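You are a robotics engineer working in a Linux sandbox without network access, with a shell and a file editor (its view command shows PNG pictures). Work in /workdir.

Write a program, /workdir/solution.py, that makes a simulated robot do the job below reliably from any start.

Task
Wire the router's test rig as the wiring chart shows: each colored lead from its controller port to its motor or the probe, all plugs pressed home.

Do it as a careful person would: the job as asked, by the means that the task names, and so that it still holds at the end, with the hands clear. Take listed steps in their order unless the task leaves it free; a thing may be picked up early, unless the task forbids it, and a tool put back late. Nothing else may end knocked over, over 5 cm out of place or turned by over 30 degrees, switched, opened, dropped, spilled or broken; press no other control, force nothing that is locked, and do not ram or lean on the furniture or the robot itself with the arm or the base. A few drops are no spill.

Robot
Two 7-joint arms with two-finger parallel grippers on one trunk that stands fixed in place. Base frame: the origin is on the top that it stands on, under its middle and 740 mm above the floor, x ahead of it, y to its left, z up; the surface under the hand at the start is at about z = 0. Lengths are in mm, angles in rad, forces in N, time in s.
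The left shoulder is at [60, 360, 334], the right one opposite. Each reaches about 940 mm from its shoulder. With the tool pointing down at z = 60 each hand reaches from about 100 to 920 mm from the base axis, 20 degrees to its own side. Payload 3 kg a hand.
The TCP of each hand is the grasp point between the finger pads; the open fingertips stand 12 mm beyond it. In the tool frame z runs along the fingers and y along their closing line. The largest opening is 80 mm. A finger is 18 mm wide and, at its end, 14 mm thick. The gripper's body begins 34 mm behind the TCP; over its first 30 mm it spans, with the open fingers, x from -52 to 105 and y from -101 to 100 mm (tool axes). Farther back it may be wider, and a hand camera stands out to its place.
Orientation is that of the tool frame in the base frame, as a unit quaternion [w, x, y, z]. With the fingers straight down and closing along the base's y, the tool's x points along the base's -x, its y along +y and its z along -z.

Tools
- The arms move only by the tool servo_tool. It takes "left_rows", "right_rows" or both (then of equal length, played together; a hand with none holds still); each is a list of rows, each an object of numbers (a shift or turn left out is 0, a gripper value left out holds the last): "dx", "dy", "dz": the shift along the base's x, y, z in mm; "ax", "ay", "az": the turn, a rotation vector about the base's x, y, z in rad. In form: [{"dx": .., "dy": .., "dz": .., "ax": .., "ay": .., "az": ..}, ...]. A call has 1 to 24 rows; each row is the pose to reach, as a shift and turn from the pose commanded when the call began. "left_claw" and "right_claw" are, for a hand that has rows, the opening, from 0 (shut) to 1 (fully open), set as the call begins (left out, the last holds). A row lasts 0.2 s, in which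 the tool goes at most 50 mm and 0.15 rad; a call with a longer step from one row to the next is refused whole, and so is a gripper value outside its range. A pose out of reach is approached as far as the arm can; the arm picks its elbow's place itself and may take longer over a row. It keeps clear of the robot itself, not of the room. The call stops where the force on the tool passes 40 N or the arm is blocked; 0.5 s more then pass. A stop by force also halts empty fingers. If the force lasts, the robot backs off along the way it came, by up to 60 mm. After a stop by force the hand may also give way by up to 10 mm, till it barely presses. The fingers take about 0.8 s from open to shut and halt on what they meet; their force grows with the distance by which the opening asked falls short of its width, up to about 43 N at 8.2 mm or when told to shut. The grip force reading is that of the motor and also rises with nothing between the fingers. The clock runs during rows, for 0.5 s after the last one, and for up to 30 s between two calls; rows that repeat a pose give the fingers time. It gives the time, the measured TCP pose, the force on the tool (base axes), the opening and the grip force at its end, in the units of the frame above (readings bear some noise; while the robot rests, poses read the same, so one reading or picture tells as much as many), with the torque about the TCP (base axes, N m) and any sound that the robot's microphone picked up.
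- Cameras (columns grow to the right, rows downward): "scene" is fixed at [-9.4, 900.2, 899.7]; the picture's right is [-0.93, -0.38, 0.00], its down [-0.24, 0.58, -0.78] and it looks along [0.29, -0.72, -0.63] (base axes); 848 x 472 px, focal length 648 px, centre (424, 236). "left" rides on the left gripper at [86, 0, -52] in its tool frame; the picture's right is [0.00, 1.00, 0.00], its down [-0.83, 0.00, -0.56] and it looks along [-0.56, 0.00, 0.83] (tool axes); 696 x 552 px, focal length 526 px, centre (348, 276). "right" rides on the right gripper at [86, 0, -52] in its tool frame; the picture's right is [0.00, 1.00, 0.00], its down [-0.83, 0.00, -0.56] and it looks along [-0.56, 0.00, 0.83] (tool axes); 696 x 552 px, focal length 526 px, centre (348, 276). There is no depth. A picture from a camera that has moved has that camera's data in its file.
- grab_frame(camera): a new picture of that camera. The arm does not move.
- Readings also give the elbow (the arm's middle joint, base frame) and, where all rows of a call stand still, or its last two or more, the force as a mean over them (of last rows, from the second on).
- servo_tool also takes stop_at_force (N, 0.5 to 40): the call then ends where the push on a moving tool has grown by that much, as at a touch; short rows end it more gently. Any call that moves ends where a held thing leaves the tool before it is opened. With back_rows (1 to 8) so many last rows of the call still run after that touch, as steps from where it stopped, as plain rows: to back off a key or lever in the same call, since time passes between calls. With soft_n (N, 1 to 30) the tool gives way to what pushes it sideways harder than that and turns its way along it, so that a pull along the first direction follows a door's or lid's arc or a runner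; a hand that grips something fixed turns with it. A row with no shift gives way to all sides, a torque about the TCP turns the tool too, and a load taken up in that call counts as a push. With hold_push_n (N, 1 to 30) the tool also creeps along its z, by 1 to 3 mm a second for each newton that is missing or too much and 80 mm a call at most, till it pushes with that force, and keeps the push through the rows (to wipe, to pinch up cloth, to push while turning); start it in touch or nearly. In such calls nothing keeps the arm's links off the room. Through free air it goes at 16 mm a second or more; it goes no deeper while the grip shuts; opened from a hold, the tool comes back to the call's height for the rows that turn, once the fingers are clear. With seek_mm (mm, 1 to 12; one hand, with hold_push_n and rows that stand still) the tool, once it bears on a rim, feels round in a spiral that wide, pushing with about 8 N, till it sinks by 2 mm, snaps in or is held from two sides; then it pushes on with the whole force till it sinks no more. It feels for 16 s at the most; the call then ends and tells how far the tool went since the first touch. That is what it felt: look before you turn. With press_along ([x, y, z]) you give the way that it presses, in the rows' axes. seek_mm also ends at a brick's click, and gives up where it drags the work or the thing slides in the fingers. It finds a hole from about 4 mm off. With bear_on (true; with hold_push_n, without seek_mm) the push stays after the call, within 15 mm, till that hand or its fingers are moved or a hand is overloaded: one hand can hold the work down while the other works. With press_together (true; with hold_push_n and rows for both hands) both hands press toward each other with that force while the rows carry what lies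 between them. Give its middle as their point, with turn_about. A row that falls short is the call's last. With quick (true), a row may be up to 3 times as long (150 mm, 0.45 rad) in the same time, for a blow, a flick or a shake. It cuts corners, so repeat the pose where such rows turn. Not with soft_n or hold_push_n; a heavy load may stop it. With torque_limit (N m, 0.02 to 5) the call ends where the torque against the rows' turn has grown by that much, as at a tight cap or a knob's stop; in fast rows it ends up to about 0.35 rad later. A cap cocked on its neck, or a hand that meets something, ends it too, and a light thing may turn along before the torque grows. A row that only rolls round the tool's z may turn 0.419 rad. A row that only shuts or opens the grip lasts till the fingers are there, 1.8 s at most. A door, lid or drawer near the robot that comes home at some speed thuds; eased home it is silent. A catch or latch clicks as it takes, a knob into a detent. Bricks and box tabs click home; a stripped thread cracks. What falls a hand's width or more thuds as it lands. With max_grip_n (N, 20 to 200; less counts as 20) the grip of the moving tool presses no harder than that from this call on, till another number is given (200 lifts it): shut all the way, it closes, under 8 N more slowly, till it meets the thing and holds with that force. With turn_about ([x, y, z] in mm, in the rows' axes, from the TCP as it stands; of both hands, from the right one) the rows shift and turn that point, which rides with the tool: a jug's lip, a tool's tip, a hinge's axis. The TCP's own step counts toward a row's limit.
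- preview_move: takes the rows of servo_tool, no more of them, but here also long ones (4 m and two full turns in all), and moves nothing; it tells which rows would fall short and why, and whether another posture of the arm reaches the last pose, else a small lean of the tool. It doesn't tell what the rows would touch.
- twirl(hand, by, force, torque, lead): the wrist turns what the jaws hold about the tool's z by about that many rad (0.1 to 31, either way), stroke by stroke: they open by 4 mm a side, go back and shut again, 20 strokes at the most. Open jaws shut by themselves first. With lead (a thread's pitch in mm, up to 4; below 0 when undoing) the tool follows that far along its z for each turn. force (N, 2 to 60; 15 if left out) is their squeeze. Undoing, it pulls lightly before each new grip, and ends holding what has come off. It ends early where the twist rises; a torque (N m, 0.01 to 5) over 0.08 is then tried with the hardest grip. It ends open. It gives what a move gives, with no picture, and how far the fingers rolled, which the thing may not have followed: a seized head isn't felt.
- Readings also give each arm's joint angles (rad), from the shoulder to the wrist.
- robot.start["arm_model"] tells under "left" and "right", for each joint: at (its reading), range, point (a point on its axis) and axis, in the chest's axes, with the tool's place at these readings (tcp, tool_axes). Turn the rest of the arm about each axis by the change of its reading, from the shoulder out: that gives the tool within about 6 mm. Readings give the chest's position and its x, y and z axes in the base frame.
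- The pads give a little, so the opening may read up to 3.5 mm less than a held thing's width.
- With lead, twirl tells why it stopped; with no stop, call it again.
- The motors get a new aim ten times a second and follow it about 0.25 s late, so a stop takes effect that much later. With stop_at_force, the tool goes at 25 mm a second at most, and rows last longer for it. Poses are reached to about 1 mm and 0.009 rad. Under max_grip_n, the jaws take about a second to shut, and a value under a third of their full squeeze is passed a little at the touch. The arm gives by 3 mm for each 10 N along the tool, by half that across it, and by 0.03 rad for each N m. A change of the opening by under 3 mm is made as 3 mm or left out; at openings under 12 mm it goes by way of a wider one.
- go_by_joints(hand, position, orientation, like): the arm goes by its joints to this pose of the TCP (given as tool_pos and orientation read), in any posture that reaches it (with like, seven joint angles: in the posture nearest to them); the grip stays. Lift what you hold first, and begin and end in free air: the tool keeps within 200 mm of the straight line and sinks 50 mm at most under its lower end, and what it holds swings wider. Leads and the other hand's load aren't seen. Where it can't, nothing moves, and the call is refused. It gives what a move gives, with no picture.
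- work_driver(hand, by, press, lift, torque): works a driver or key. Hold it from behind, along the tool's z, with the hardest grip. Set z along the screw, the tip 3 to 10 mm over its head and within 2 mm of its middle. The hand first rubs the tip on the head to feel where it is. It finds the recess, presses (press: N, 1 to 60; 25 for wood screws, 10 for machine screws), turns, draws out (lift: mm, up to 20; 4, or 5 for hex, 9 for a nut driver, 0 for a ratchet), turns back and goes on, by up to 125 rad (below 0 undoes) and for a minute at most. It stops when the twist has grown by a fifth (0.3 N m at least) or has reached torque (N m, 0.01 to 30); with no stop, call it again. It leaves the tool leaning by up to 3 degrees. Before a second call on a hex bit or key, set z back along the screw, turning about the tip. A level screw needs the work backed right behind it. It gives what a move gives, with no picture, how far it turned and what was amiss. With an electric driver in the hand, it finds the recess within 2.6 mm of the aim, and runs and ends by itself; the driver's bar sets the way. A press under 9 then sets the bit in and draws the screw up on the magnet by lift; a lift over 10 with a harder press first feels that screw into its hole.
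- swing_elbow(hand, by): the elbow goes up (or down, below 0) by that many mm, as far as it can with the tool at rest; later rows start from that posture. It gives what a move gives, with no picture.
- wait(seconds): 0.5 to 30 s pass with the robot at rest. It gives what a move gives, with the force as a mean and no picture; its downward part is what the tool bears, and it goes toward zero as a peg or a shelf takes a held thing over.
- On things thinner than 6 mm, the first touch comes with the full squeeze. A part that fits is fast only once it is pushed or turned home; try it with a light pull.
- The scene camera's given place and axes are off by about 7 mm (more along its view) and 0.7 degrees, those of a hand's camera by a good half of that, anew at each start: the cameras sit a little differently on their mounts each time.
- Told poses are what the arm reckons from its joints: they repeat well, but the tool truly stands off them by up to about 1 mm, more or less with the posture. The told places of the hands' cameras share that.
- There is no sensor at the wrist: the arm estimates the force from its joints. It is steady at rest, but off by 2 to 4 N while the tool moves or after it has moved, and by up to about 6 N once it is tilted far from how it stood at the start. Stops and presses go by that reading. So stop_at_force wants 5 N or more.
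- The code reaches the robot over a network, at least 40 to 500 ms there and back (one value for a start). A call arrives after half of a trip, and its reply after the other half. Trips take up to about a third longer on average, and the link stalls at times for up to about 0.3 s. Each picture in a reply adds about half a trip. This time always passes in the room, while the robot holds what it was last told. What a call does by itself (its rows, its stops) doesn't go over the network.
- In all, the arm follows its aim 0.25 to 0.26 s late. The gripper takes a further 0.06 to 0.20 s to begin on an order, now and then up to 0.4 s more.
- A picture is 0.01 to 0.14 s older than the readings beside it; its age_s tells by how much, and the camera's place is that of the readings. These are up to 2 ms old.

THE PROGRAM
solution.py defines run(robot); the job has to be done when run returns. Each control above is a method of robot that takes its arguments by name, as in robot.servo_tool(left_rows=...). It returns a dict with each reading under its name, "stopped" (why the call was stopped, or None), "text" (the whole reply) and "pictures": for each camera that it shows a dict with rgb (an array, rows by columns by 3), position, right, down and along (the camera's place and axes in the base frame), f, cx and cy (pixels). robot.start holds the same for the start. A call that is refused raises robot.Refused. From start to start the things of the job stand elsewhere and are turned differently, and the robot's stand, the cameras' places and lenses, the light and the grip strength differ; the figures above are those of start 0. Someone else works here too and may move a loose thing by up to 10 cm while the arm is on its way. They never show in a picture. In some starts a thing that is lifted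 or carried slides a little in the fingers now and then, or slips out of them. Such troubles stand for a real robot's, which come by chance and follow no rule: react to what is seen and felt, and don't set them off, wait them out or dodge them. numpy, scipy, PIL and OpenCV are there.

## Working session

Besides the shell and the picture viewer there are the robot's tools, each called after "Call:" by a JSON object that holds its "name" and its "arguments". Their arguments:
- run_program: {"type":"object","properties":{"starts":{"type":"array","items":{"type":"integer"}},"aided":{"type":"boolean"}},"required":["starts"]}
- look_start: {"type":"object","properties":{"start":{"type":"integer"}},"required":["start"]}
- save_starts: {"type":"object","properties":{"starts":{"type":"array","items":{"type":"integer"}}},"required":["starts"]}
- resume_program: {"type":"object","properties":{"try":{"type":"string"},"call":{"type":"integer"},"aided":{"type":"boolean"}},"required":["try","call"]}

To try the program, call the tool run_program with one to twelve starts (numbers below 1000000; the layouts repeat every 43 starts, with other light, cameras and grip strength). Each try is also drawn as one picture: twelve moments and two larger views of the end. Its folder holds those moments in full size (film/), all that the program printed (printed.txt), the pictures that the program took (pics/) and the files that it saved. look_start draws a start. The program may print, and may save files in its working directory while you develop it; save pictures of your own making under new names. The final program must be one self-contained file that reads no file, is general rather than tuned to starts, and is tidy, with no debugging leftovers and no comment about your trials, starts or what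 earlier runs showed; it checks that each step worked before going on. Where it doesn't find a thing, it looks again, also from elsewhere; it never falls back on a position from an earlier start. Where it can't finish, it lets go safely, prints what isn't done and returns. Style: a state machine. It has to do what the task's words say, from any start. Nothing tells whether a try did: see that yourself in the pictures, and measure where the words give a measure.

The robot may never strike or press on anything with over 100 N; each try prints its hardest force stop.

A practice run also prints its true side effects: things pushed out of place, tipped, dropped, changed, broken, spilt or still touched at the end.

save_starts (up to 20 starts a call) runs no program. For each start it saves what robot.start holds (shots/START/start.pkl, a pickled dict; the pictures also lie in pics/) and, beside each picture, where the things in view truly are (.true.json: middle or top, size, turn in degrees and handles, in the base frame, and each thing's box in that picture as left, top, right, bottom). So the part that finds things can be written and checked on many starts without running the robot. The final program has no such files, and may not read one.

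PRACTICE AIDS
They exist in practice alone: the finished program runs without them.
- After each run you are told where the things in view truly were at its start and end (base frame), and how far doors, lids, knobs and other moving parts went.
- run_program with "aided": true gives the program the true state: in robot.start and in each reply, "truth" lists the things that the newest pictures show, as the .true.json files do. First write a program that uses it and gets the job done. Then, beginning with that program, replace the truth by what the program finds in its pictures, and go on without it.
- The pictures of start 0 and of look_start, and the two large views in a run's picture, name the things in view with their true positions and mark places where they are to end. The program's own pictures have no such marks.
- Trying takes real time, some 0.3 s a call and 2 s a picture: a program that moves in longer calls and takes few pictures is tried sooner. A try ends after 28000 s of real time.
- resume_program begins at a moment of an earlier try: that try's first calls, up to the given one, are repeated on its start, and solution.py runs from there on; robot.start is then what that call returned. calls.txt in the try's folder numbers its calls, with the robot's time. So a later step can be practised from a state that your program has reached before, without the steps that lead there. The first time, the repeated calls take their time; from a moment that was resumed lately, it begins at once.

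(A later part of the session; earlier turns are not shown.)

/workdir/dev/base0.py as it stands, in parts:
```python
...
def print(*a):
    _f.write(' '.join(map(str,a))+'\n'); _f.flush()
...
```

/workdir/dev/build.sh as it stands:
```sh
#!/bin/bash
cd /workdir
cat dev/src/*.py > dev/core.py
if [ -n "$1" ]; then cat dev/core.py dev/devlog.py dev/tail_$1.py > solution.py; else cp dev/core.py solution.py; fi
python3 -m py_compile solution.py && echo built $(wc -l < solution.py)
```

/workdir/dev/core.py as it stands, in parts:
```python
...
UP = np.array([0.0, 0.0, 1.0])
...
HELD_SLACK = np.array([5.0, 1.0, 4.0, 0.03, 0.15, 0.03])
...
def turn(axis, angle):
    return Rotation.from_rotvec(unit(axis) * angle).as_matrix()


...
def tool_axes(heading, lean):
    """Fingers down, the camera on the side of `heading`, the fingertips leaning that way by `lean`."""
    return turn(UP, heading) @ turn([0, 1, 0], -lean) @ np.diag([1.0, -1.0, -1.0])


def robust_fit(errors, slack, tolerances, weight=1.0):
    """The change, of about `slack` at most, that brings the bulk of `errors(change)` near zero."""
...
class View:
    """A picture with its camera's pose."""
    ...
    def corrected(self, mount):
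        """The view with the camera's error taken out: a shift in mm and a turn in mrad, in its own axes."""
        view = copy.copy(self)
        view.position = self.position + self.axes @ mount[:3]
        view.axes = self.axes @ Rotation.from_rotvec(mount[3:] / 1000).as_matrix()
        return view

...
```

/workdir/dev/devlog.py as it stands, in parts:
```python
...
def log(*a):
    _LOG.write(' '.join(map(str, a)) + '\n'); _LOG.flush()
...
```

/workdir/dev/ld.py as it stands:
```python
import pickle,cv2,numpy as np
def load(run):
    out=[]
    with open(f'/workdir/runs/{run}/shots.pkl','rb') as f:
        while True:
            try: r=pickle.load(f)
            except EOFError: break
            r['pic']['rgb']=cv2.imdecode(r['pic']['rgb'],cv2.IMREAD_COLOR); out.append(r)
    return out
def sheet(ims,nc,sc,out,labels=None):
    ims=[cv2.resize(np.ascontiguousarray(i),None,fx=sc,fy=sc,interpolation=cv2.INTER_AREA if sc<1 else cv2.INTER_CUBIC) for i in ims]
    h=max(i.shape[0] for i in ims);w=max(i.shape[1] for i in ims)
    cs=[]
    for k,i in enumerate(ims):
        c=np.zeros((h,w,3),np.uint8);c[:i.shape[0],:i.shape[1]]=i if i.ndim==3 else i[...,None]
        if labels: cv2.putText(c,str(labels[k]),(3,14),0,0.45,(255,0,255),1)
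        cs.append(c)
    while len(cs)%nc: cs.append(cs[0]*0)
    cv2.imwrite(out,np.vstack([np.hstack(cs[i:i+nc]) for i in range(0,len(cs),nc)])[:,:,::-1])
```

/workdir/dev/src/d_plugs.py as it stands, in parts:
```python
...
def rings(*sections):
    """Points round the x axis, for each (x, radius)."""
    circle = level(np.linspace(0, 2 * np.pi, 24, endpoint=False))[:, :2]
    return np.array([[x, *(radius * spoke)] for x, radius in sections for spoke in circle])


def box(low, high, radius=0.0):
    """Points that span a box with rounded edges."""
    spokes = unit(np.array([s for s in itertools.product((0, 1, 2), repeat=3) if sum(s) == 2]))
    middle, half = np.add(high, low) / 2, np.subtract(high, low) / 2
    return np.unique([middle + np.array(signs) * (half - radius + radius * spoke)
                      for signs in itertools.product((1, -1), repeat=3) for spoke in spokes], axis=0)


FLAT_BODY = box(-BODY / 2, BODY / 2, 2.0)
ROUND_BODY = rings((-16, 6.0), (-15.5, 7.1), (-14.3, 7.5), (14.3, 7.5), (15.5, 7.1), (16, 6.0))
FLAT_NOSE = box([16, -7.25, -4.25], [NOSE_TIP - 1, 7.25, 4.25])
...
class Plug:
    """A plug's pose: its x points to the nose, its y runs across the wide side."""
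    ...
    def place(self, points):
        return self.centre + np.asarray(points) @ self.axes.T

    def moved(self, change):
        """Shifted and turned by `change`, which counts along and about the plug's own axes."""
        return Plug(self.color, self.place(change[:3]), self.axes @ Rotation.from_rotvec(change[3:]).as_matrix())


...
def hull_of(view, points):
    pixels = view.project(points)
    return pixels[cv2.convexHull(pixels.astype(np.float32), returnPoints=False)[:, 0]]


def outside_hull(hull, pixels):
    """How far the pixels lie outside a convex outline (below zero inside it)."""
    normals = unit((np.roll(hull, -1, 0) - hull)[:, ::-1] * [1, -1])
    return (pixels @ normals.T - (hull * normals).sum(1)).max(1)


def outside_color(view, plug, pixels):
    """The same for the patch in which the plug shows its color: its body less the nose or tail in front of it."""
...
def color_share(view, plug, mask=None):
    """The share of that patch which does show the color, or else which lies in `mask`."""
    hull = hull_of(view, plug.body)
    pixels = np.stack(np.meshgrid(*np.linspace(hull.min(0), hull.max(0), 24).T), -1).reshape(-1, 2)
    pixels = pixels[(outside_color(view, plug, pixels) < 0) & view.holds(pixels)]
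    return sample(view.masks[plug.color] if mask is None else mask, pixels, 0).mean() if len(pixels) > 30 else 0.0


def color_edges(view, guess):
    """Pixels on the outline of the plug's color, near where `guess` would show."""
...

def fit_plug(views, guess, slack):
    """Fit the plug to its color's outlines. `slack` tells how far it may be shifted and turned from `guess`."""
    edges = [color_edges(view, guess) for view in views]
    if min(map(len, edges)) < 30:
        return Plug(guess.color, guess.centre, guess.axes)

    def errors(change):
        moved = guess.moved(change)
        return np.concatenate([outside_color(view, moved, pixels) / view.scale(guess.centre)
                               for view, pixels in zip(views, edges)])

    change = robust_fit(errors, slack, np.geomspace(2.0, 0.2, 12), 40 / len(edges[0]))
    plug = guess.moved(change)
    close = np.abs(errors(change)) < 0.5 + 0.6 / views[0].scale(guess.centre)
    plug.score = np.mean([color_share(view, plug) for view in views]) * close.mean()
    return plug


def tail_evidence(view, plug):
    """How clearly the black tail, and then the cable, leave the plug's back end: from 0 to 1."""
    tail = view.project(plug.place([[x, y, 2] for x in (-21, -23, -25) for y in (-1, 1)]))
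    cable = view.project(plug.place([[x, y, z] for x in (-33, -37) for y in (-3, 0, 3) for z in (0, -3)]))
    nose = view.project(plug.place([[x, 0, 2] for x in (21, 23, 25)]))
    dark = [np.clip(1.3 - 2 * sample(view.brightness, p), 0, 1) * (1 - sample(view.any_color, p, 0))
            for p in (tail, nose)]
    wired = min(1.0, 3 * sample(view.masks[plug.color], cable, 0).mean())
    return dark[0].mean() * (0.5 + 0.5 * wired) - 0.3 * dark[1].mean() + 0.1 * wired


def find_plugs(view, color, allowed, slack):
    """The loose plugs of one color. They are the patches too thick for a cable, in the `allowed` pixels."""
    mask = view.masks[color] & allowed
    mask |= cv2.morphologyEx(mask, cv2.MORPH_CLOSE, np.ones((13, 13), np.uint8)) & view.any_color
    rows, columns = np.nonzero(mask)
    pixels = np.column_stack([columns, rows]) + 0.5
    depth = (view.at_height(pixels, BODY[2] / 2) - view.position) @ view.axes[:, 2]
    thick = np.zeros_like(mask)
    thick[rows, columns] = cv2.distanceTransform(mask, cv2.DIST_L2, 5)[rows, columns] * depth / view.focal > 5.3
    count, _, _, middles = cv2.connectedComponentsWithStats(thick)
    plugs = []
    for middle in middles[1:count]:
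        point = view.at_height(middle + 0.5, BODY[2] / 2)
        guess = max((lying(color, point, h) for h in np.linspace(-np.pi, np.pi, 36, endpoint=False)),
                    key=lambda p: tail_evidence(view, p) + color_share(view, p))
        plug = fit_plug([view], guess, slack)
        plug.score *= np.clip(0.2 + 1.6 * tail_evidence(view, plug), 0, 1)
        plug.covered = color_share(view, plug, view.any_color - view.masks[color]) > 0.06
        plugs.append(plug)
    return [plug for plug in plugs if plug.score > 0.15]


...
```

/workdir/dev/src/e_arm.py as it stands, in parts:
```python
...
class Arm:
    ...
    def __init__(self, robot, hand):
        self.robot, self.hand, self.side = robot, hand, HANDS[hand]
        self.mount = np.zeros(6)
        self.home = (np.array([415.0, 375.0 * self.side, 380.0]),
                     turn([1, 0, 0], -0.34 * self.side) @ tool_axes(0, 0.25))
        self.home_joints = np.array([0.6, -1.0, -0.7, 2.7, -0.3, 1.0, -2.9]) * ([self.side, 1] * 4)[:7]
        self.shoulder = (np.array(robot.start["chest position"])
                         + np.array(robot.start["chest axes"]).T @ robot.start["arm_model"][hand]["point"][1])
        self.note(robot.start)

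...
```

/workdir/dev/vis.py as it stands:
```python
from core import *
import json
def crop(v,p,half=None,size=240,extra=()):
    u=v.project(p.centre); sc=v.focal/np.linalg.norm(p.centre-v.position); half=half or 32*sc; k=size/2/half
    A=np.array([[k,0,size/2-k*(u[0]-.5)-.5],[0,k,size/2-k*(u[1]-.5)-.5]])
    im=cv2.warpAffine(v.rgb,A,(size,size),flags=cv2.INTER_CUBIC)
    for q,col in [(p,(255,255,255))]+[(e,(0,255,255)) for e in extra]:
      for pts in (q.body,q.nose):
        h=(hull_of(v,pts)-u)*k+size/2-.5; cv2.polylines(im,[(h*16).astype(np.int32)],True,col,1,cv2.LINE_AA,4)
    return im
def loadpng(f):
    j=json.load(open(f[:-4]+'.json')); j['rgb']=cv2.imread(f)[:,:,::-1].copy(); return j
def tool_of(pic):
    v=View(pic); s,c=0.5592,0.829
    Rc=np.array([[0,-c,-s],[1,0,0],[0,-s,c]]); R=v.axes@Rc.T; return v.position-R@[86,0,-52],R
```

```bash
cd /workdir; cat > dev/lg.py <<'E'
#!/usr/bin/env python3
"""lg.py run from to [width]: log lines between call numbers, compact"""
import sys,re
run,a,b=sys.argv[1],int(sys.argv[2]),int(sys.argv[3]); w=int(sys.argv[4]) if len(sys.argv)>4 else 230; n=0
for l in open(f'/workdir/runs/{run}/log.txt'):
    m=re.match(r'\s+#(\d+)|== \w+ call (\d+)',l)
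    if m: n=int(m.group(1) or m.group(2))
    if a<=n<=b and ' pic ' not in l:
        if len(sys.argv)<=5: l=re.sub(r' j \[[^\]]*\]','',l)
        l=l.replace('the force on the tool changed by as much as was asked','touch').replace('the commanded pose','cp').replace('servo ','').replace(', ',',')
        if l.startswith('=='): print(l.split()[1],end=' '); continue
        print(l.strip()[:w*2 if l.startswith(('  scene','  truth')) else w])
E
chmod +x dev/lg.py; dev/lg.py 013_start0 58 118 300 | grep -v -e scene -e truth; cd dev; python3 -c "
from vis import *
from ld import *
ims=[];lab=[]
for run in ('013_start0','013_start19','013_start22','013_start34'):
    for r in [r for r in load(run) if r['tag']=='CARRY' and abs(r['state'][r['cam']+'_grip_width']-14.3)<2][:3]: ims.append(r['pic']['rgb'][250:,170:530]);lab.append(run[4:]+' %d'%r['n'])
sheet(ims,4,1,'g.png',lab)"
```

```text
#58 t=100.5 l n=9 [414.4,375.4,379.6] F [0.8,0.5,0.5] w 40.8
#59 go_by t=101.4 r n=0 [415.1,-375.1,380.1] F [-0.9,0.5,-0.2] w 41.1
PLAN grasp SIDES left y(317.5,249.5,7.5 h90 p-0.00 r0.00 s0.00) [317.44 246.47  16.  ] cost 2 -> the controller's PROBE port
INSPECT #62 t=107.2 l n=15 [317.2,246.3,84.9] F [0.1,-0.1,0.8] w 26.8
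grasp SIDES left y(317.7,250.0,7.5 h91 p-0.00 r0.00 s0.00) [317.72 247.02  16.  ] cost 2 -> the controller's PROBE port y(318,249,7 y91 t90) y(181,-344,8 y-111 t90)
GRASP #64 t=109.5 l n=3 [317.2,247.5,31.6] F [0.4,-0.2,1.6] w 26.8
#65 t=111.1 l n=4 [317.8,246.0,15.8] F [-0.8,-0.1,-1.2] w 26.8 {'stop_at_force': 6}
#66 t=112.5 l n=1 [317.8,246.1,15.9] F [-0.7,-0.2,-1.3] w 13.5
CARRY #67 t=116.8 l n=18 [387.1,-2.7,79.1] F [-0.7,1.1,0.6] w 13.5   {'left hand out of reach,approached as far as the arm can': 'row 14 (row 14: the arm would meet the other arm; short by 17.0 mm and 0.07 rad)'}
held y(390.7,-1.1,70.8 h23 p0.00 r-0.00 s0.00) in tool [ 2.28 -0.05  8.94] was [ 2.28 -0.05  8.94] y(318,249,7 y91 t90) y(181,-344,8 y-111 t90)
FAILED in CARRY
SET_DOWN #68 t=120.7 l n=14 [331.5,216.5,26.6] F [-1.7,-0.7,0.3] w 13.5
#69 t=122.1 l n=3 [331.3,216.0,16.1] F [-0.3,1.3,1.1] w 13.5 {'stop_at_force': 6}
RELEASE #70 t=123.3 l n=1 [331.1,216.2,15.8] F [-1.0,0.6,0.9] w 27.3
SURVEY #71 t=127.7 l n=18 [414.9,375.2,380.1] F [0.6,-0.5,-1.6] w 27.3
#72 go_by t=135.1 l n=0 [415.0,375.1,380.4] F [0.1,-0.4,-0.1] w 27.3
#73 go_by t=136.1 r n=0 [415.1,-374.8,380.2] F [0.7,1.1,-0.3] w 41.1
PLAN grasp SIDES left y(331.1,220.2,7.5 h86 p-0.00 r0.00 s0.00) [330.88 217.22  16.  ] cost 6 -> the controller's PROBE port
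INSPECT #76 t=141.7 l n=15 [330.8,216.5,85.6] F [0.8,0.1,-1.3] w 27.3
grasp SIDES left y(331.5,220.1,7.5 h89 p-0.00 r0.00 s0.00) [331.41 217.07  16.  ] cost 6 -> the controller's PROBE port y(331,219,7 y89 t90) y(179,-374,8 y-106 t90)
GRASP #78 t=143.8 l n=3 [331.9,217.0,32.0] F [-0.1,-1.8,-0.2] w 27.3
#79 t=145.6 l n=5 [331.3,217.1,15.9] F [-0.2,-1.3,-0.6] w 27.3 {'stop_at_force': 6}
#80 t=146.9 l n=1 [331.2,217.2,15.9] F [-0.4,-1.1,-0.5] w 13.5
CARRY #81 t=151.4 l n=17 [401.1,-108.5,54.2] F [0.8,-0.4,-1.2] w 13.5
held y(404.6,-108.5,43.6 h1 p-0.16 r0.00 s0.90) in tool [ 1.27  0.03 11.15] was [1.24 0.13 8.82] y(403,-108,46 y1 t91) y(161,-421,8 y-116 t90)
INSERT #83 t=153.3 l n=3 [440.2,-108.2,57.4] F [1.5,-1.9,-0.2] w 13.5
#84 t=155.2 l n=5 [448.2,-107.9,57.9] F [-0.4,0.3,0.1] w 13.5 {'stop_at_force': 9} stopped in row 5 (left hand): touch; cp now li
#85 t=167.8 l n=2 [451.9,-106.8,58.5] F [-0.3,-0.5,0.7] w 13.5 {'hold_push_n': 24,'seek_mm': 5} stopped in row 2 (left hand): it sank and bears again,or is held from two sides; cp is now th {'the left tool went since the first touch': [2.1,1.0,0.7]}
#86 t=169.4 l n=4 [402.3,-107.3,57.0] F [1.0,1.4,-1.0] w 13.5
depth -44.8
FAILED in INSERT
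SET_DOWN #87 t=173.7 l n=16 [319.6,188.2,28.7] F [-0.4,0.0,0.0] w 13.5
#88 t=175.0 l n=3 [319.8,188.3,18.3] F [1.0,0.2,1.7] w 13.5 {'stop_at_force': 6}
RELEASE #89 t=176.2 l n=1 [319.8,188.3,18.3] F [0.9,0.0,1.9] w 27.3
SURVEY #90 t=180.8 l n=18 [414.7,374.5,380.6] F [1.6,0.3,-0.5] w 27.3
#91 go_by t=181.8 r n=0 [414.9,-374.7,380.2] F [-0.1,0.6,-0.7] w 41.1
PLAN grasp SIDES left y(320.1,191.4,7.5 h84 p-0.00 r0.00 s0.00) [319.74 188.41  16.  ] cost 10 -> the controller's PROBE port
INSPECT #94 t=187.7 l n=15 [319.2,187.7,85.3] F [-0.2,-1.4,0.8] w 27.3
grasp SIDES left y(320.5,191.1,7.5 h86 p-0.00 r0.00 s0.00) [320.3  188.15  16.  ] cost 10 -> the controller's PROBE port y(320,190,7 y85 t90) y(174,-404,8 y-108 t90)
GRASP #96 t=189.8 l n=3 [321.2,187.6,31.6] F [0.7,-0.7,1.5] w 27.3
#97 t=191.4 l n=4 [319.5,188.6,16.3] F [0.1,-2.1,-0.6] w 27.3 {'stop_at_force': 6}
#98 t=192.7 l n=1 [319.5,188.6,16.3] F [0.2,-2.0,-0.6] w 13.5
CARRY #99 t=196.7 l n=16 [399.7,-107.4,55.3] F [-0.1,0.3,-0.4] w 13.5
held y(403.9,-107.2,44.5 h1 p-0.12 r-0.00 s0.87) in tool [ 2.07 -0.17 11.39] was [0.87 0.85 9.14] y(403,-107,47 y1 t90) y(166,-435,8 y-117 t90)
INSERT #101 t=198.6 l n=3 [440.6,-107.6,57.4] F [-0.8,-1.5,-0.3] w 13.5
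#102 t=200.4 l n=5 [449.5,-108.2,57.7] F [-3.8,0.8,1.4] w 13.5 {'stop_at_force': 9}
#103 t=202.7 l n=8 [452.9,-108.4,57.6] F [-23.5,10.7,6.6] w 13.5 {'hold_push_n': 24}
#104 t=204.3 l n=4 [411.3,-108.0,56.4] F [0.1,-0.4,-0.5] w 13.5
depth -34.7
FAILED in INSERT
SET_DOWN #105 t=208.5 l n=15 [320.2,158.1,28.6] F [1.3,0.5,-0.8] w 13.5
#106 t=209.8 l n=3 [320.4,158.5,18.8] F [1.7,-0.5,-0.2] w 13.5 {'stop_at_force': 6}
RELEASE #107 t=211.2 l n=1 [320.4,158.4,18.9] F [1.6,-0.4,-0.1] w 27.3
SURVEY #108 t=216.2 l n=18 [414.6,374.7,380.2] F [-0.2,0.5,-0.6] w 27.3
#109 go_by t=217.2 r n=0 [415.0,-374.8,380.2] F [-0.3,0.1,-0.1] w 41.1
PLAN grasp SIDES left y(321.0,160.9,7.5 h85 p-0.00 r0.00 s0.00) [320.73 157.94  16.  ] cost 14 -> the controller's PROBE port
INSPECT #112 t=223.1 l n=15 [320.5,157.6,85.4] F [0.3,-1.2,-0.4] w 27.3
grasp SIDES left y(321.2,160.5,7.5 h86 p-0.00 r0.00 s0.00) [320.98 157.53  16.  ] cost 14 -> the controller's PROBE port y(321,160,7 y86 t90) y(169,-433,8 y-106 t90)
GRASP #114 t=225.2 l n=3 [320.1,157.4,31.9] F [1.0,-1.1,0.3] w 27.3
#115 t=226.8 l n=4 [321.7,158.1,16.4] F [0.3,0.3,-0.4] w 27.3 {'stop_at_force': 6}
#116 t=228.0 l n=1 [321.7,158.0,16.5] F [0.3,0.3,-0.1] w 13.5
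CARRY #117 t=231.7 l n=16 [381.4,6.8,80.5] F [1.0,1.4,0.2] w 13.5   {'left hand out of reach,approached as far as the arm can': 'row 11 (row 11: the arm would meet the other arm; short by 9.0 mm and 0.035 rad)'}
held y(383.1,8.6,71.6 h32 p0.00 r-0.00 s0.00) in tool [ 0.6  -0.67  9.2 ] was [ 0.6  -0.67  9.2 ] y(321,160,7 y86 t90) y(169,-433,8 y-106 t90)
FAILED in CARRY
SET_DOWN #118 t=235.4 l n=12 [321.1,127.9,26.2] F [0.0,-0.8,0.4] w 13.5
```

View /workdir/dev/g.png

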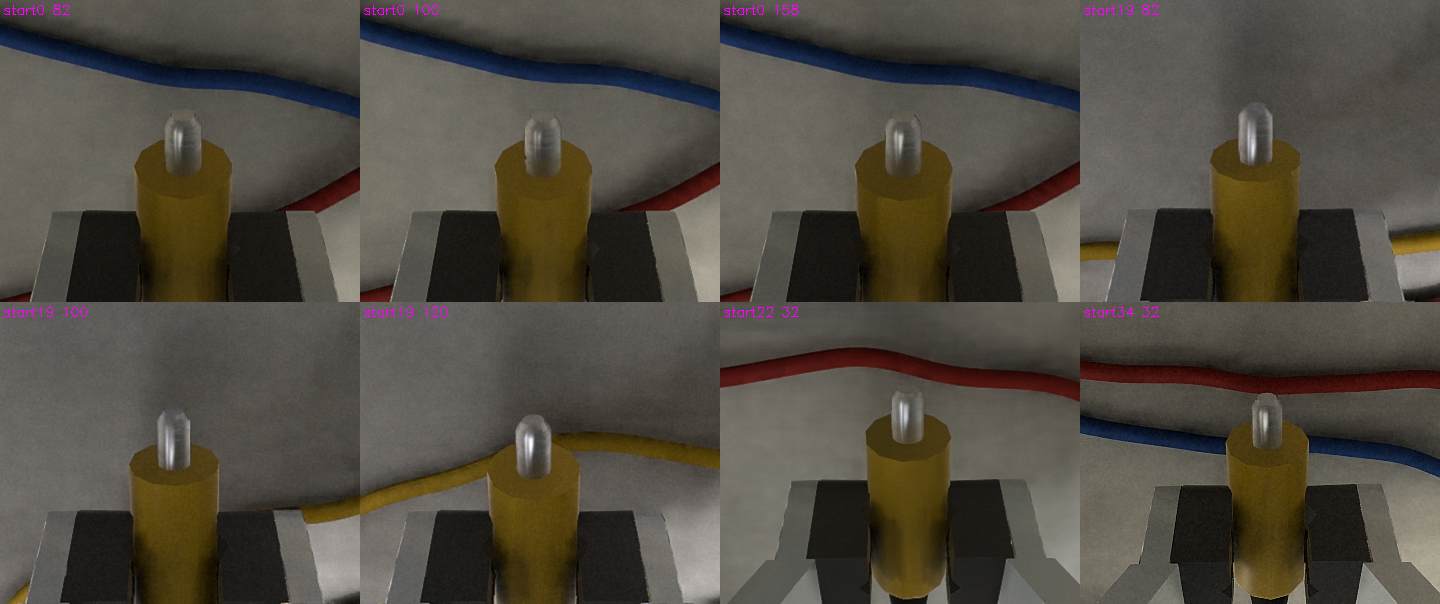

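```bash
cd /workdir/dev; python3 - <<'E'
p='/workdir/dev/src/d_plugs.py'; s=open(p).read()
s=s.replace("ROUND_BODY = rings((-16, 6.0), (-15.5, 7.1), (-14.3, 7.5), (14.3, 7.5), (15.5, 7.1), (16, 6.0))","ROUND_BODY = rings((-16, 7.35), (16, 7.35))")
s=s.replace("def fit_plug(views, guess, slack):","def fit_plug(view, guess, slack, hidden=None):")
a=s.index('    """Fit the plug to its color'); b=s.index("def tail_evidence")
s=s[:a]+'''    """Fit the plug to its color's outline, but for the part in front of the `hidden` points.

    `slack` tells how far it may be shifted and turned from `guess`.
    """
    pixels, scale = color_edges(view, guess), view.scale(guess.centre)
    if hidden is not None:
        pixels = pixels[outside_hull(hull_of(view, hidden), pixels) > 0]
    if len(pixels) < 30:
        return Plug(guess.color, guess.centre, guess.axes)
    plug = guess.moved(robust_fit(lambda change: outside_color(view, guess.moved(change), pixels) / scale,
                                  slack, np.geomspace(2.0, 0.2, 12), 40 / len(pixels)))
    plug.score = color_share(view, plug) * np.mean(np.abs(outside_color(view, plug, pixels)) < 0.6 + 0.5 * scale)
    return plug


'''+s[b:]
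s=s.replace("fit_plug([view], guess","fit_plug(view, guess")
open(p,'w').write(s)
p='/workdir/dev/src/e_arm.py'; s=open(p).read()
s=s.replace("np.array([0.6, -1.0, -0.7, 2.7, -0.3, 1.0, -2.9]) * ([self.side, 1] * 4)[:7]","np.array([0.3, -0.85, -0.4, 2.7, 0.0, 1.0, -3.15])")
open(p,'w').write(s)
E
./build.sh log; cat > t_held.py <<'E'
from vis import *
from ld import *
import pickle,sys,glob,core
np.set_printoptions(precision=1,suppress=True,linewidth=160)
ims=[]
for run in sorted(glob.glob('../runs/'+sys.argv[1])):
    run=run.split('/')[-1]; M=pickle.load(open(f'../runs/{run}/mounts.pkl','rb'))
    for r in [r for r in load(run) if r['tag']=='CARRY']:
        h=r['cam']; st=r['state']; p=np.array(st[h+'_tool_pos']); w,x,y,z=st[h+'_orientation']; R=Rotation.from_quat([x,y,z,w]).as_matrix(); v=View(r['pic']).corrected(M[h])
        q=min([t for t in r['truth'] if t['name'].endswith('plug')],key=lambda t:np.linalg.norm(t['centre']-p)); c=q['name'].split()[0]
        A=R@tool_axes(0,.2).T; g=Plug(c,p+A@[3,0,-8.5],A); o=''
        for hid in (None,p+box([-10,-20,-8],[10,20,13])@R.T):
            f=fit_plug(v,g,HELD_SLACK,hid); T=Plug(c,np.array(q['centre'],float),turn(UP,np.radians(q['yaw']+90))@turn([0,1,0],np.radians(q['tilt']-90)))
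            o+=' | %s tip %s p%.2f s%.2f'%(f.centre-T.place([1,0,0]),f.place([26,0,0])-T.place([27,0,0]),-np.arcsin(f.axes[2,0]),f.score)
        print(run[4:],r['n'],c[0],q['tilt'],o); ims.append(crop(v,f,size=300))
sheet(ims[:12],6,1,'g.png')
E
python3 t_held.py '013*'
```

```text
built 1210
start0 31 r 90  | [-0.9 -0.9 -0.7] tip [-0.9 -1.  -1.2] p0.02 s0.98 | [-1.2 -0.8 -1.5] tip [-1.2 -1.1 -1.5] p0.00 s1.00
start0 82 y 91  | [-0.1 -0.4 -0.9] tip [-0.1 -0.6  0.7] p-0.04 s0.90 | [ 0.8 -0.4  1.1] tip [ 0.8 -0.5  1.3] p0.01 s0.95
start0 100 y 90  | [-0.7 -0.2 -1.3] tip [-0.7 -0.4 -0.4] p-0.04 s0.87 | [ 0.2 -0.3  0.5] tip [ 0.2 -0.3  0.3] p0.01 s0.95
start0 158 y 90  | [-0.2 -0.1 -1.6] tip [-0.2  0.1 -0.4] p-0.05 s0.89 | [ 0.7 -0.2  0.4] tip [0.7 0.2 0.2] p0.01 s0.95
start0 193 y 90  | [ 0.1  0.  -1.1] tip [ 0.1 -0.1  0.4] p-0.05 s0.89 | [ 1.1 -0.   1.2] tip [ 1.1 -0.   1. ] p0.01 s0.95
start0 341 b 90  | [-0.1 -0.8 -0.9] tip [-0.1 -0.7 -1.5] p0.02 s0.93 | [-0.4 -0.8 -1.8] tip [-0.4 -0.8 -1.7] p-0.00 s0.99
start0 389 g 90  | [-0.2 -0.8 -0.9] tip [-0.2 -0.9 -1.3] p0.02 s0.86 | [-0.5 -0.8 -1.6] tip [-0.5 -0.9 -1.6] p0.00 s0.97
start19 31 r 90  | [-1.2 -1.1 -1.1] tip [-1.2 -0.9 -1.2] p0.00 s0.96 | [-1.4 -1.  -1.5] tip [-1.4 -0.9 -1.5] p0.00 s0.99
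start19 82 y 83  | [-1.9 -1.6 -1.7] tip [-1.8 -0.8 -7.2] p0.09 s0.84 | [-1.3 -1.5 -0.5] tip [-1.2 -0.8 -6.6] p0.11 s0.94
start19 100 y 81  | [-1.5 -1.1 -2.1] tip [-1.2 -3.  -9.2] p0.11 s0.88 | [-0.1 -1.   0.2] tip [-0.  -3.  -7.9] p0.16 s0.98
start19 120 y 90  | [ 2.6 -0.9 -1.7] tip [ 1.5 -0.7  5.5] p-0.28 s0.57 | [ 1.9 -0.7 -1.2] tip [ 1.3 -0.8  4.5] p-0.22 s0.45
start19 141 y 90  | [ 2.8 -1.7 -1. ] tip [ 1.9 -1.6  5.6] p-0.26 s0.57 | [ 3.3 -1.7 -2.1] tip [ 1.8 -1.6  6.5] p-0.34 s0.46
start19 157 y 90  | [-0.7 -1.7 -0.8] tip [-0.7 -1.8 -0.6] p-0.01 s0.57 | [ 0.2 -1.5  0.8] tip [ 0.2 -1.9  0.3] p0.02 s0.64
start19 186 y 90  | [-1.3 -1.8 -0.5] tip [-1.3 -1.6  0.7] p-0.04 s0.81 | [-0.3 -1.8  1.6] tip [-0.3 -1.6  1.6] p0.00 s0.93
start22 32 y 90  | [-0.3 -1.3 -1. ] tip [-0.3 -1.2 -0.1] p-0.04 s0.71 | [ 0.3 -1.3  0.5] tip [ 0.3 -1.2  0.3] p0.01 s0.91
start22 81 r 90  | [-0.3 -0.6 -0.4] tip [-0.3 -0.2 -0.8] p0.01 s0.93 | [-0.5 -0.5 -1. ] tip [-0.5 -0.3 -1. ] p-0.00 s1.00
start22 136 g 90  | [-0.6 -0.1 -1.2] tip [-0.6 -0.3 -1.5] p0.01 s0.87 | [-0.8 -0.2 -1.7] tip [-0.8 -0.3 -1.7] p-0.00 s0.97
start22 168 b 90  | [-1.1 -0.7 -1.3] tip [-1.1 -0.8 -1.9] p0.02 s0.99 | [-1.1 -0.6 -1.6] tip [-1.1 -0.9 -1.8] p0.01 s0.99
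start22 213 g 90  | [-0.5 -1.  -1. ] tip [-0.5 -1.  -1.8] p0.03 s0.99 | [-0.1 -1.1 -0.6] tip [-0.1 -0.9 -1. ] p0.02 s0.99
start34 32 y 90  | [-0.5  1.  -1. ] tip [-0.5  0.9 -0.2] p-0.03 s0.76 | [0.2 1.  0.5] tip [0.2 1.  0.5] p-0.00 s0.88
start34 71 r 91  | [-0.7  1.3 -0.4] tip [-0.6  1.1 -0.1] p0.01 s0.98 | [-0.9  1.3 -0.7] tip [-0.8  1.1 -0.3] p0.00 s1.00
start34 152 b 90  | [-0.2  0.9 -0.6] tip [-0.2  0.8 -1.1] p0.02 s0.99 | [-0.4  0.9 -1.3] tip [-0.4  0.8 -1.3] p-0.00 s1.00
```

```bash
cd /workdir; dev/lg.py 013_start19 76 104 300 | grep -v -e scene -e truth -e go_by | cut -c1-250; grep -h -A4 "== INSERT" runs/013_start{22,34}/log.txt | grep -e hold_push -e stop_at | sed 's/j \[[^]]*\]//' | cut -c1-300
```

```text
#76 t=145.1 l n=15 [330.6,277.7,84.6] F [0.0,-1.1,1.0] w 26.7
grasp SIDES left y(332.0,280.6,9.7 h88 p-0.00 r0.00 s0.00) [331.93 277.61  18.17] cost 27 -> the controller's PROBE port y(332,280,10 y87 t83) y(323,-325,8 y-101 t90)
GRASP #78 t=147.1 l n=3 [331.7,277.7,34.6] F [-0.2,0.5,2.4] w 26.7
#79 t=148.9 l n=5 [332.3,277.3,18.2] F [-0.9,-0.9,1.9] w 26.7 {'stop_at_force': 6}
#80 t=150.3 l n=1 [332.4,277.4,17.7] F [-1.4,-0.5,2.0] w 13.8
CARRY #81 t=155.4 l n=19 [399.4,-109.0,54.0] F [-0.1,-1.0,1.3] w 13.8
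held y(401.6,-109.6,42.1 h0 p-0.07 r0.00 s0.86) in tool [-0.19  0.63 12.11] was [ 1.56 -0.39  9.01] y(402,-108,46 y-2 t83) y(298,-325,8 y67 t90)
INSERT #83 t=157.4 l n=3 [441.2,-107.9,57.5] F [0.0,-0.2,1.8] w 13.8
#84 t=159.3 l n=5 [448.2,-108.4,58.5] F [-1.3,1.0,2.7] w 13.7 {'stop_at_force': 9} stopped in row 5 (left hand): touch; cp now li
#85 t=171.1 l n=2 [449.8,-107.4,60.1] F [-2.4,1.1,2.1] w 13.7 {'hold_push_n': 24,'seek_mm': 5} stopped in row 2 (left hand): it sank and bears again,or is held from two sides; cp is now th {'the left tool went since the first touch': [0.2,0.8,1.6]}
#86 t=172.7 l n=4 [402.3,-107.4,57.3] F [0.4,-0.2,0.2] w 13.7
depth -44.6
FAILED in INSERT
SET_DOWN #87 t=177.5 l n=18 [319.4,249.2,29.0] F [-0.2,-0.4,1.4] w 13.8
#88 t=178.9 l n=3 [318.8,249.4,20.1] F [0.1,-0.7,1.9] w 13.8 {'stop_at_force': 6}
RELEASE #89 t=180.1 l n=1 [318.8,249.5,20.1] F [0.0,-0.7,2.0] w 26.8
SURVEY #90 t=185.5 l n=17 [415.0,374.8,379.8] F [2.3,-0.1,0.8] w 26.8
PLAN grasp SIDES left y(319.5,251.8,7.5 h83 p-0.00 r0.00 s0.00) [319.07 248.85  16.  ] cost 10 -> the controller's PROBE port
INSPECT #94 t=192.0 l n=14 [319.2,248.9,84.2] F [-2.6,0.0,1.8] w 26.8
grasp SIDES left y(321.0,252.1,10.3 h83 p-0.00 r0.00 s0.00) [320.65 249.14  18.76] cost 10 -> the controller's PROBE port y(321,251,10 y87 t81) y(319,-334,8 y-115 t90)
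GRASP #96 t=194.1 l n=3 [321.1,248.8,34.6] F [-1.3,0.2,1.6] w 26.8
#97 t=195.7 l n=4 [321.1,249.6,19.2] F [-0.5,0.2,0.9] w 26.8 {'stop_at_force': 6}
#98 t=197.1 l n=1 [321.4,249.7,18.5] F [-1.0,0.6,0.9] w 13.8
CARRY #99 t=203.1 l n=19 [400.6,-108.6,54.7] F [-1.0,-0.2,1.4] w 13.8
held y(401.7,-109.0,43.3 h1 p0.01 r-0.00 s0.87) in tool [-1.23  0.38 11.34] was [ 0.66 -0.4   9.25] y(402,-108,47 y5 t81) y(305,-327,8 y59 t90)
INSERT #101 t=205.0 l n=3 [441.4,-108.1,56.9] F [0.1,-0.2,1.7] w 13.8
#102 t=206.8 l n=5 [448.9,-108.2,57.7] F [-4.1,-2.7,2.6] w 13.8 {'stop_at_force': 9}
#103 t=213.3 l n=2 [451.0,-109.4,57.6] F [-1.8,-0.7,2.5] w 13.8 {'hold_push_n': 24,'seek_mm': 5} stopped in row 2 (left hand): it sank and bears again,or is held from two sides; cp is now th {'the left tool went since the first touch': [1.9,-1.2,0.1]
#104 t=214.9 l n=4 [401.8,-107.8,57.2] F [0.0,-0.8,0.9] w 13.8
depth -45.2
FAILED in INSERT
SET_DOWN 
   #34 servo t=49.8 l n=5 [445.5, -108.7, 54.6] F [0.9, 3.5, 1.1] w 13.7  {'stop_at_force': 9} stopped in row 5 (left hand): the force on the tool changed by as much as was asked; the commanded pose now li 
   #35 servo t=61.2 l n=2 [455.7, -109.0, 54.9] F [0.0, 3.4, 1.0] w 13.7  {'hold_push_n': 24, 'seek_mm': 5} stopped in row 2 (left hand): it sank and bears again, or is held from two sides; the commanded pose is now th {'the left tool went since the first touch': [8.2, -0.2, 0.3], 'heard': 'snap'}
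   #83 servo t=135.1 l n=5 [447.3, 47.2, 54.4] F [-7.2, 1.9, -0.5] w 19.1  {'stop_at_force': 9}  {'stops so far': '1, the hardest at 40 N'}
   #84 servo t=138.3 l n=2 [454.6, 47.3, 54.8] F [-0.3, 1.3, 0.2] w 19.1  {'hold_push_n': 24, 'seek_mm': 5} stopped in row 2 (left hand): it sank and bears again, or is held from two sides; the commanded pose is now th {'the left tool went since the first touch': [7.3, 0.0, 0.2], 'heard': 'snap', 's
   #138 servo t=202.7 l n=5 [446.4, 303.6, 54.2] F [-4.5, 2.6, 2.6] w 19.1  {'stop_at_force': 9}  {'stops so far': '1, the hardest at 40 N'}
   #139 servo t=206.2 l n=2 [454.6, 304.2, 54.9] F [-0.2, 1.2, -0.4] w 19.1  {'hold_push_n': 24, 'seek_mm': 5} stopped in row 2 (left hand): it sank and bears again, or is held from two sides; the commanded pose is now th {'the left tool went since the first touch': [8.0, 0.7, 0.6], 'heard': 'snap',
   #170 servo t=248.5 l n=5 [446.4, 179.3, 57.6] F [-6.6, 1.4, -0.9] w 19.1  {'stop_at_force': 9}  {'stops so far': '1, the hardest at 40 N'}
   #171 servo t=250.6 l n=8 [453.2, 179.2, 57.5] F [-23.1, 3.8, 2.6] w 19.1  {'hold_push_n': 24}  {'heard': 'snap', 'stops so far': '1, the hardest at 40 N'}
   #215 servo t=327.4 l n=5 [446.9, -5.1, 58.0] F [-4.9, 1.8, -2.1] w 19.1  {'stop_at_force': 9}  {'stops so far': '1, the hardest at 40 N'}
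   #216 servo t=330.8 l n=2 [454.8, -4.9, 58.0] F [-0.6, 1.5, -1.1] w 19.1  {'hold_push_n': 24, 'seek_mm': 5} stopped in row 2 (left hand): it sank and bears again, or is held from two sides; the commanded pose is now th {'the left tool went since the first touch': [7.8, 0.2, 0.2], 'heard': 'snap', 
   #34 servo t=54.1 l n=5 [447.3, -108.3, 55.0] F [-2.8, 6.9, -2.6] w 13.6  {'stop_at_force': 9} stopped in row 5 (left hand): the force on the tool changed by as much as was asked; the commanded pose now li 
   #35 servo t=57.4 l n=2 [456.1, -107.4, 55.5] F [-1.8, 1.2, -1.7] w 13.6  {'hold_push_n': 24, 'seek_mm': 5} stopped in row 2 (left hand): it sank and bears again, or is held from two sides; the commanded pose is now th {'the left tool went since the first touch': [8.3, 0.8, 0.5], 'heard': 'snap'}
   #73 servo t=124.6 l n=5 [447.0, 47.2, 53.9] F [-2.0, 2.4, -2.6] w 19.2  {'stop_at_force': 9} stopped in row 5 (left hand): the force on the tool changed by as much as was asked; the commanded pose now li 
   #74 servo t=128.7 l n=2 [456.3, 47.8, 54.6] F [-2.5, 2.0, -4.1] w 19.2  {'hold_push_n': 24, 'seek_mm': 5} stopped in row 2 (left hand): it sank and bears again, or is held from two sides; the commanded pose is now th {'the left tool went since the first touch': [8.3, 0.6, 0.4], 'heard': 'snap'}
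   #154 servo t=262.6 l n=5 [447.4, 179.7, 54.2] F [-8.2, 3.4, -1.5] w 19.2  {'stop_at_force': 9}  
   #155 servo t=266.1 l n=2 [455.5, 179.9, 54.9] F [-1.3, -0.3, -1.4] w 19.2  {'hold_push_n': 24, 'seek_mm': 5} stopped in row 2 (left hand): it sank and bears again, or is held from two sides; the commanded pose is now th {'the left tool went since the first touch': [8.0, 0.3, 0.6], 'heard': 'snap'
```

```bash
cd /workdir; dev/lg.py 013_start19 188 232 200 | grep -v -e scene -e truth -e go_by | cut -c1-220; echo; dev/lg.py 013_start34 320 352 200 | grep -v -e scene -e truth -e go_by | cut -c1-220; grep -h "stopped" runs/013*/log.txt | grep -v "as much as\|it sank" | sed 's/j \[[^]]*\]//' | cut -c1-260
```

```text
#188 t=399.7 l n=5 [449.1,-108.2,58.0] F [-0.5,-0.1,0.9] w 13.8 {'stop_at_force': 9} stopped in row 5 (left hand): touch; cp now li
#189 t=408.9 l n=2 [451.2,-109.4,60.4] F [-1.5,0.3,1.1] w 13.8 {'hold_push_n': 24,'seek_mm': 5} stopped in row 2 (left hand): it sank and bears again,or is held from two sides; cp is now th {'the left
#190 t=410.5 l n=4 [402.5,-107.1,57.3] F [-0.9,-0.9,-0.2] w 13.8
depth -44.3
FAILED in INSERT
SET_DOWN #191 t=415.5 l n=20 [346.9,343.8,63.5] F [-0.3,0.6,1.5] w 13.7   {'left hand out of reach,approached as far as the arm can': "row 20 (row 20: the arm would meet the robot's body; short by 5.0 mm and 0
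#192 t=416.5 l n=12 [346.9,343.4,63.4] F [-0.1,0.4,1.7] w 13.7 {'stop_at_force': 6}  {'left hand out of reach,approached as far as the arm can': "row 1 (row 1: the arm would meet the robot's body; sho
FAILED in SET_DOWN
RELEASE #193 t=417.7 l n=1 [346.9,343.4,63.4] F [0.0,-0.7,2.3] w 26.7
SURVEY #194 t=418.6 l n=15 [346.9,343.4,63.4] F [-0.1,-0.7,2.3] w 26.7   {'left hand out of reach,approached as far as the arm can': 'row 1 (row 1: joint 4 at its end (1 is at the shoulder); short by 23.0 mm
#195 t=419.6 l n=3 [346.9,343.4,63.4] F [0.0,-0.8,2.3] w 26.7   {'left hand out of reach,approached as far as the arm can': 'row 1 (row 1: joint 4 at its end (1 is at the shoulder); short by 42.0 mm a
PLAN grasp ENDS left y(346.2,353.3,7.5 h56 p-0.00 r0.00 s0.00) [352.84 348.76  23.  ] cost 32 -> the controller's PROBE port
INSPECT #200 t=430.8 l n=20 [370.7,348.8,155.0] F [-1.7,-1.0,0.9] w 40.7
#201 t=432.0 l n=2 [352.6,348.7,85.6] F [-0.3,0.4,2.7] w 40.7
grasp ENDS left y(347.3,352.9,7.5 h55 p-0.00 r0.00 s0.00) [353.9  348.35  23.01] cost 32 -> the controller's PROBE port y(346,352,8 y55 t90) y(315,-182,9 y-117 t85)
GRASP #203 t=434.1 l n=3 [353.5,348.1,39.1] F [-0.7,0.1,1.4] w 40.7
#204 t=436.3 l n=6 [354.3,348.1,21.4] F [-0.5,0.0,3.0] w 40.8 {'stop_at_force': 6} stopped in row 6 (left hand): touch; cp now li
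#205 t=437.5 l n=1 [354.5,348.1,21.9] F [0.1,0.3,3.4] w 30.8
SET_DOWN #206 t=441.1 l n=12 [267.1,173.4,31.1] F [-0.2,0.8,1.5] w 30.8
#207 t=442.4 l n=3 [267.9,173.6,22.5] F [-0.7,0.7,2.1] w 30.8 {'stop_at_force': 6}
RELEASE #208 t=443.8 l n=1 [268.1,173.8,22.7] F [0.7,1.4,3.6] w 41.0
SURVEY #209 t=448.6 l n=20 [400.3,291.0,299.9] F [-1.0,-1.3,1.1] w 40.8
#210 t=451.4 l n=10 [414.3,375.0,378.8] F [-0.4,-1.7,0.2] w 40.8
PLAN grasp ENDS left y(253.6,185.4,7.5 h39 p-0.00 r0.00 s0.00) [258.7  179.22  23.  ] cost 32 -> the controller's PROBE port
INSPECT #214 t=459.2 l n=20 [289.4,179.7,111.0] F [-0.9,0.3,1.9] w 40.8
#215 t=460.2 l n=1 [258.9,179.3,85.7] F [-0.4,1.1,1.8] w 40.8
grasp ENDS left y(254.8,179.6,7.5 h42 p-0.00 r0.00 s0.00) [260.12 173.62  23.  ] cost 32 -> the controller's PROBE port y(254,180,7 y41 t90) y(313,-181,9 y-126 t85)
GRASP #217 t=462.3 l n=3 [260.9,173.1,39.5] F [-1.8,-0.1,2.4] w 40.8
#218 t=464.5 l n=6 [260.0,173.2,21.3] F [-0.4,0.2,3.5] w 40.8 {'stop_at_force': 6} stopped in row 6 (left hand): touch; cp now li
#219 t=465.9 l n=1 [260.3,173.7,22.5] F [-1.0,-0.5,6.3] w 30.7
SET_DOWN #220 t=469.4 l n=11 [267.1,179.3,30.0] F [-1.3,1.0,0.6] w 30.7
#221 t=471.1 l n=3 [267.0,179.3,22.7] F [0.5,0.3,1.6] w 30.7 {'stop_at_force': 6} stopped in row 3 (left hand): touch; cp now li
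RELEASE #222 t=472.7 l n=1 [267.0,179.3,22.9] F [0.4,0.6,1.2] w 40.7
SURVEY #223 t=477.5 l n=20 [400.0,293.3,300.6] F [-0.2,-0.7,2.4] w 40.7
#224 t=480.2 l n=10 [415.2,374.9,379.4] F [-0.2,-0.7,0.8] w 40.7
PLAN grasp ENDS left y(252.8,190.8,7.5 h42 p-0.00 r0.00 s0.00) [258.1  184.82  23.  ] cost 32 -> the controller's PROBE port
INSPECT #228 t=488.0 l n=20 [319.2,185.4,137.7] F [0.0,0.2,1.9] w 40.7
#229 t=489.1 l n=2 [257.7,184.7,84.9] F [-1.3,0.2,2.2] w 40.7
grasp ENDS left y(253.6,185.9,7.5 h45 p-0.00 r0.00 s0.00) [259.21 180.21  23.  ] cost 32 -> the controller's PROBE port y(253,186,7 y43 t90) y(313,-181,9 y-128 t85)
GRASP #231 t=491.3 l n=3 [260.1,180.3,38.6] F [-1.2,1.0,0.2] w 40.7
#232 t=493.3 l n=5 [258.7,180.4,21.6] F [-0.3,0.1,2.2] w 40.7 {'stop_at_force': 6} stopped in row 5 (left hand): touch; cp now li

PLAN grasp ENDS left g(288.7,183.7,7.5 h-129 p-0.00 r0.00 s0.00) [294.87 178.62  23.  ] cost 60 -> the controller's Y port
INSPECT #323 t=532.4 l n=20 [358.5,178.3,163.9] F [0.0,1.2,1.1] w 40.8   {'stops so far': '1,the hardest at 40 N'}
#324 t=533.6 l n=3 [294.1,178.6,85.4] F [-0.6,1.1,1.5] w 40.8   {'stops so far': '1,the hardest at 40 N'}
grasp ENDS left g(290.2,184.5,7.5 h-129 p-0.00 r0.00 s0.00) [296.39 179.4   23.  ] cost 60 -> the controller's Y port g(145,444,8 y-158 t90) g(291,185,8 y-129 t90)
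GRASP #326 t=535.2 l n=3 [295.4,179.3,38.2] F [0.2,0.5,1.6] w 40.8   {'stops so far': '1,the hardest at 40 N'}
#327 t=537.0 l n=5 [297.4,179.2,22.8] F [-0.8,1.5,1.5] w 40.8 {'stop_at_force': 6} stopped in row 5 (left hand): the force on the tool passed its limit at 40 N (the readings are from after the  {'stop
#328 t=538.0 l n=1 [297.4,179.1,23.0] F [-0.4,1.4,1.5] w 30.8   {'stops so far': '2,the hardest at 40 N'}
SET_DOWN #329 t=541.1 l n=10 [305.9,184.8,33.1] F [0.4,1.2,1.1] w 30.8   {'stops so far': '2,the hardest at 40 N'}
#330 t=542.7 l n=3 [305.9,185.3,23.0] F [-1.0,1.5,1.3] w 30.8 {'stop_at_force': 6} stopped in row 3 (left hand): touch; cp now li {'stops so far': '2,the hardest at 40 N'}
RELEASE #331 t=543.8 l n=1 [305.9,185.3,23.0] F [-1.0,1.5,1.6] w 40.8   {'stops so far': '2,the hardest at 40 N'}
SURVEY #332 t=548.4 l n=20 [401.2,303.9,308.8] F [-0.9,0.3,-1.7] w 40.8   {'stops so far': '2,the hardest at 40 N'}
#333 t=550.8 l n=9 [414.8,375.1,380.0] F [-1.0,0.6,-1.5] w 40.8   {'stops so far': '2,the hardest at 40 N'}
PLAN grasp ENDS left g(291.6,182.9,7.5 h-129 p-0.00 r0.00 s0.00) [297.89 177.86  23.  ] cost 60 -> the controller's Y port
INSPECT #337 t=558.0 l n=20 [352.4,177.7,155.2] F [-1.0,1.0,0.4] w 40.8   {'stops so far': '2,the hardest at 40 N'}
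#338 t=559.0 l n=2 [297.9,177.4,84.6] F [-0.3,1.1,1.4] w 40.8   {'stops so far': '2,the hardest at 40 N'}
grasp ENDS left g(293.6,183.3,7.5 h-129 p-0.00 r0.00 s0.00) [299.87 178.31  23.  ] cost 60 -> the controller's Y port g(145,444,8 y-156 t90) g(294,184,8 y-129 t90)
GRASP #340 t=560.7 l n=3 [299.6,178.1,38.3] F [-0.5,1.0,0.3] w 40.8   {'stops so far': '2,the hardest at 40 N'}
#341 t=562.5 l n=5 [300.1,177.8,22.9] F [1.0,1.2,2.9] w 40.8 {'stop_at_force': 6} stopped in row 5 (left hand): touch; cp now li {'stops so far': '2,the hardest at 40 N'}
#342 t=563.8 l n=1 [300.1,177.9,23.4] F [0.6,1.5,3.5] w 30.8   {'stops so far': '2,the hardest at 40 N'}
SET_DOWN #343 t=567.0 l n=10 [304.5,183.5,33.2] F [-0.7,0.3,1.0] w 30.8   {'stops so far': '2,the hardest at 40 N'}
#344 t=568.6 l n=3 [304.7,183.6,23.6] F [-1.0,1.7,1.0] w 30.8 {'stop_at_force': 6} stopped in row 3 (left hand): touch; cp now li {'stops so far': '2,the hardest at 40 N'}
RELEASE #345 t=569.6 l n=1 [304.8,183.6,23.7] F [-0.8,1.6,1.1] w 40.8   {'stops so far': '2,the hardest at 40 N'}
SURVEY #346 t=574.3 l n=20 [401.7,303.4,308.6] F [0.0,0.1,-2.4] w 40.8   {'stops so far': '2,the hardest at 40 N'}
#347 t=576.7 l n=9 [415.0,374.5,378.9] F [-1.3,1.0,-1.5] w 40.8   {'stops so far': '2,the hardest at 40 N'}
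PLAN grasp ENDS left g(292.4,181.0,7.5 h-127 p-0.00 r0.00 s0.00) [298.83 176.24  23.  ] cost 60 -> the controller's Y port
INSPECT #351 t=583.8 l n=20 [352.6,176.6,154.8] F [-0.1,0.7,1.4] w 40.8   {'stops so far': '2,the hardest at 40 N'}
#352 t=584.8 l n=2 [298.9,176.3,84.9] F [-0.5,0.9,1.1] w 40.8   {'stops so far': '2,the hardest at 40 N'}
   #628 servo t=1291.7 l n=1 [268.4, 189.5, 22.6] F [-0.2, 1.6, 1.2] w 38.1   stopped in row 1 (left hand): the force on the tool passed its limit at 40 N (the readings are from after the  {'stops so far': '1, the hardest at 40 N'}
   #670 servo t=1378.3 l n=1 [268.1, 180.7, 22.5] F [0.5, 1.8, 3.9] w 37.1   stopped in row 1 (left hand): the force on the tool passed its limit at 40 N (the readings are from after the  {'stops so far': '2, the hardest at 40 N'}
   #55 servo t=91.8 l n=1 [451.3, 231.3, 24.0] F [2.0, 0.9, 1.6] w 30.8   stopped in row 1 (left hand): the force on the tool passed its limit at 40 N (the readings are from after the  {'stops so far': '1, the hardest at 40 N'}
   #174 servo t=295.1 l n=17 [380.0, 278.9, 38.0] F [-1.6, 0.7, 0.4] w 3.2   stopped in row 17 (left hand): the force on the tool passed its limit at 40 N (the readings are from after the {'stops so far': '1, the hardest at 40 N'}
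   #327 servo t=537.0 l n=5 [297.4, 179.2, 22.8] F [-0.8, 1.5, 1.5] w 40.8  {'stop_at_force': 6} stopped in row 5 (left hand): the force on the tool passed its limit at 40 N (the readings are from after the  {'stops so far': '2, the hardest at 40 N'}
   #425 servo t=715.4 l n=5 [308.6, 199.5, 22.6] F [-0.5, 1.6, 1.6] w 40.8  {'stop_at_force': 6} stopped in row 5 (left hand): the force on the tool passed its limit at 40 N (the readings are from after the  {'stops so far': '3, the hardest at 40 N'}
   #551 servo t=944.6 l n=5 [300.4, 195.2, 22.8] F [-0.6, 0.3, 1.8] w 40.8  {'stop_at_force': 6} stopped in row 5 (left hand): the force on the tool passed its limit at 40 N (the readings are from after the  {'stops so far': '4, the hardest at 40 N'}
```

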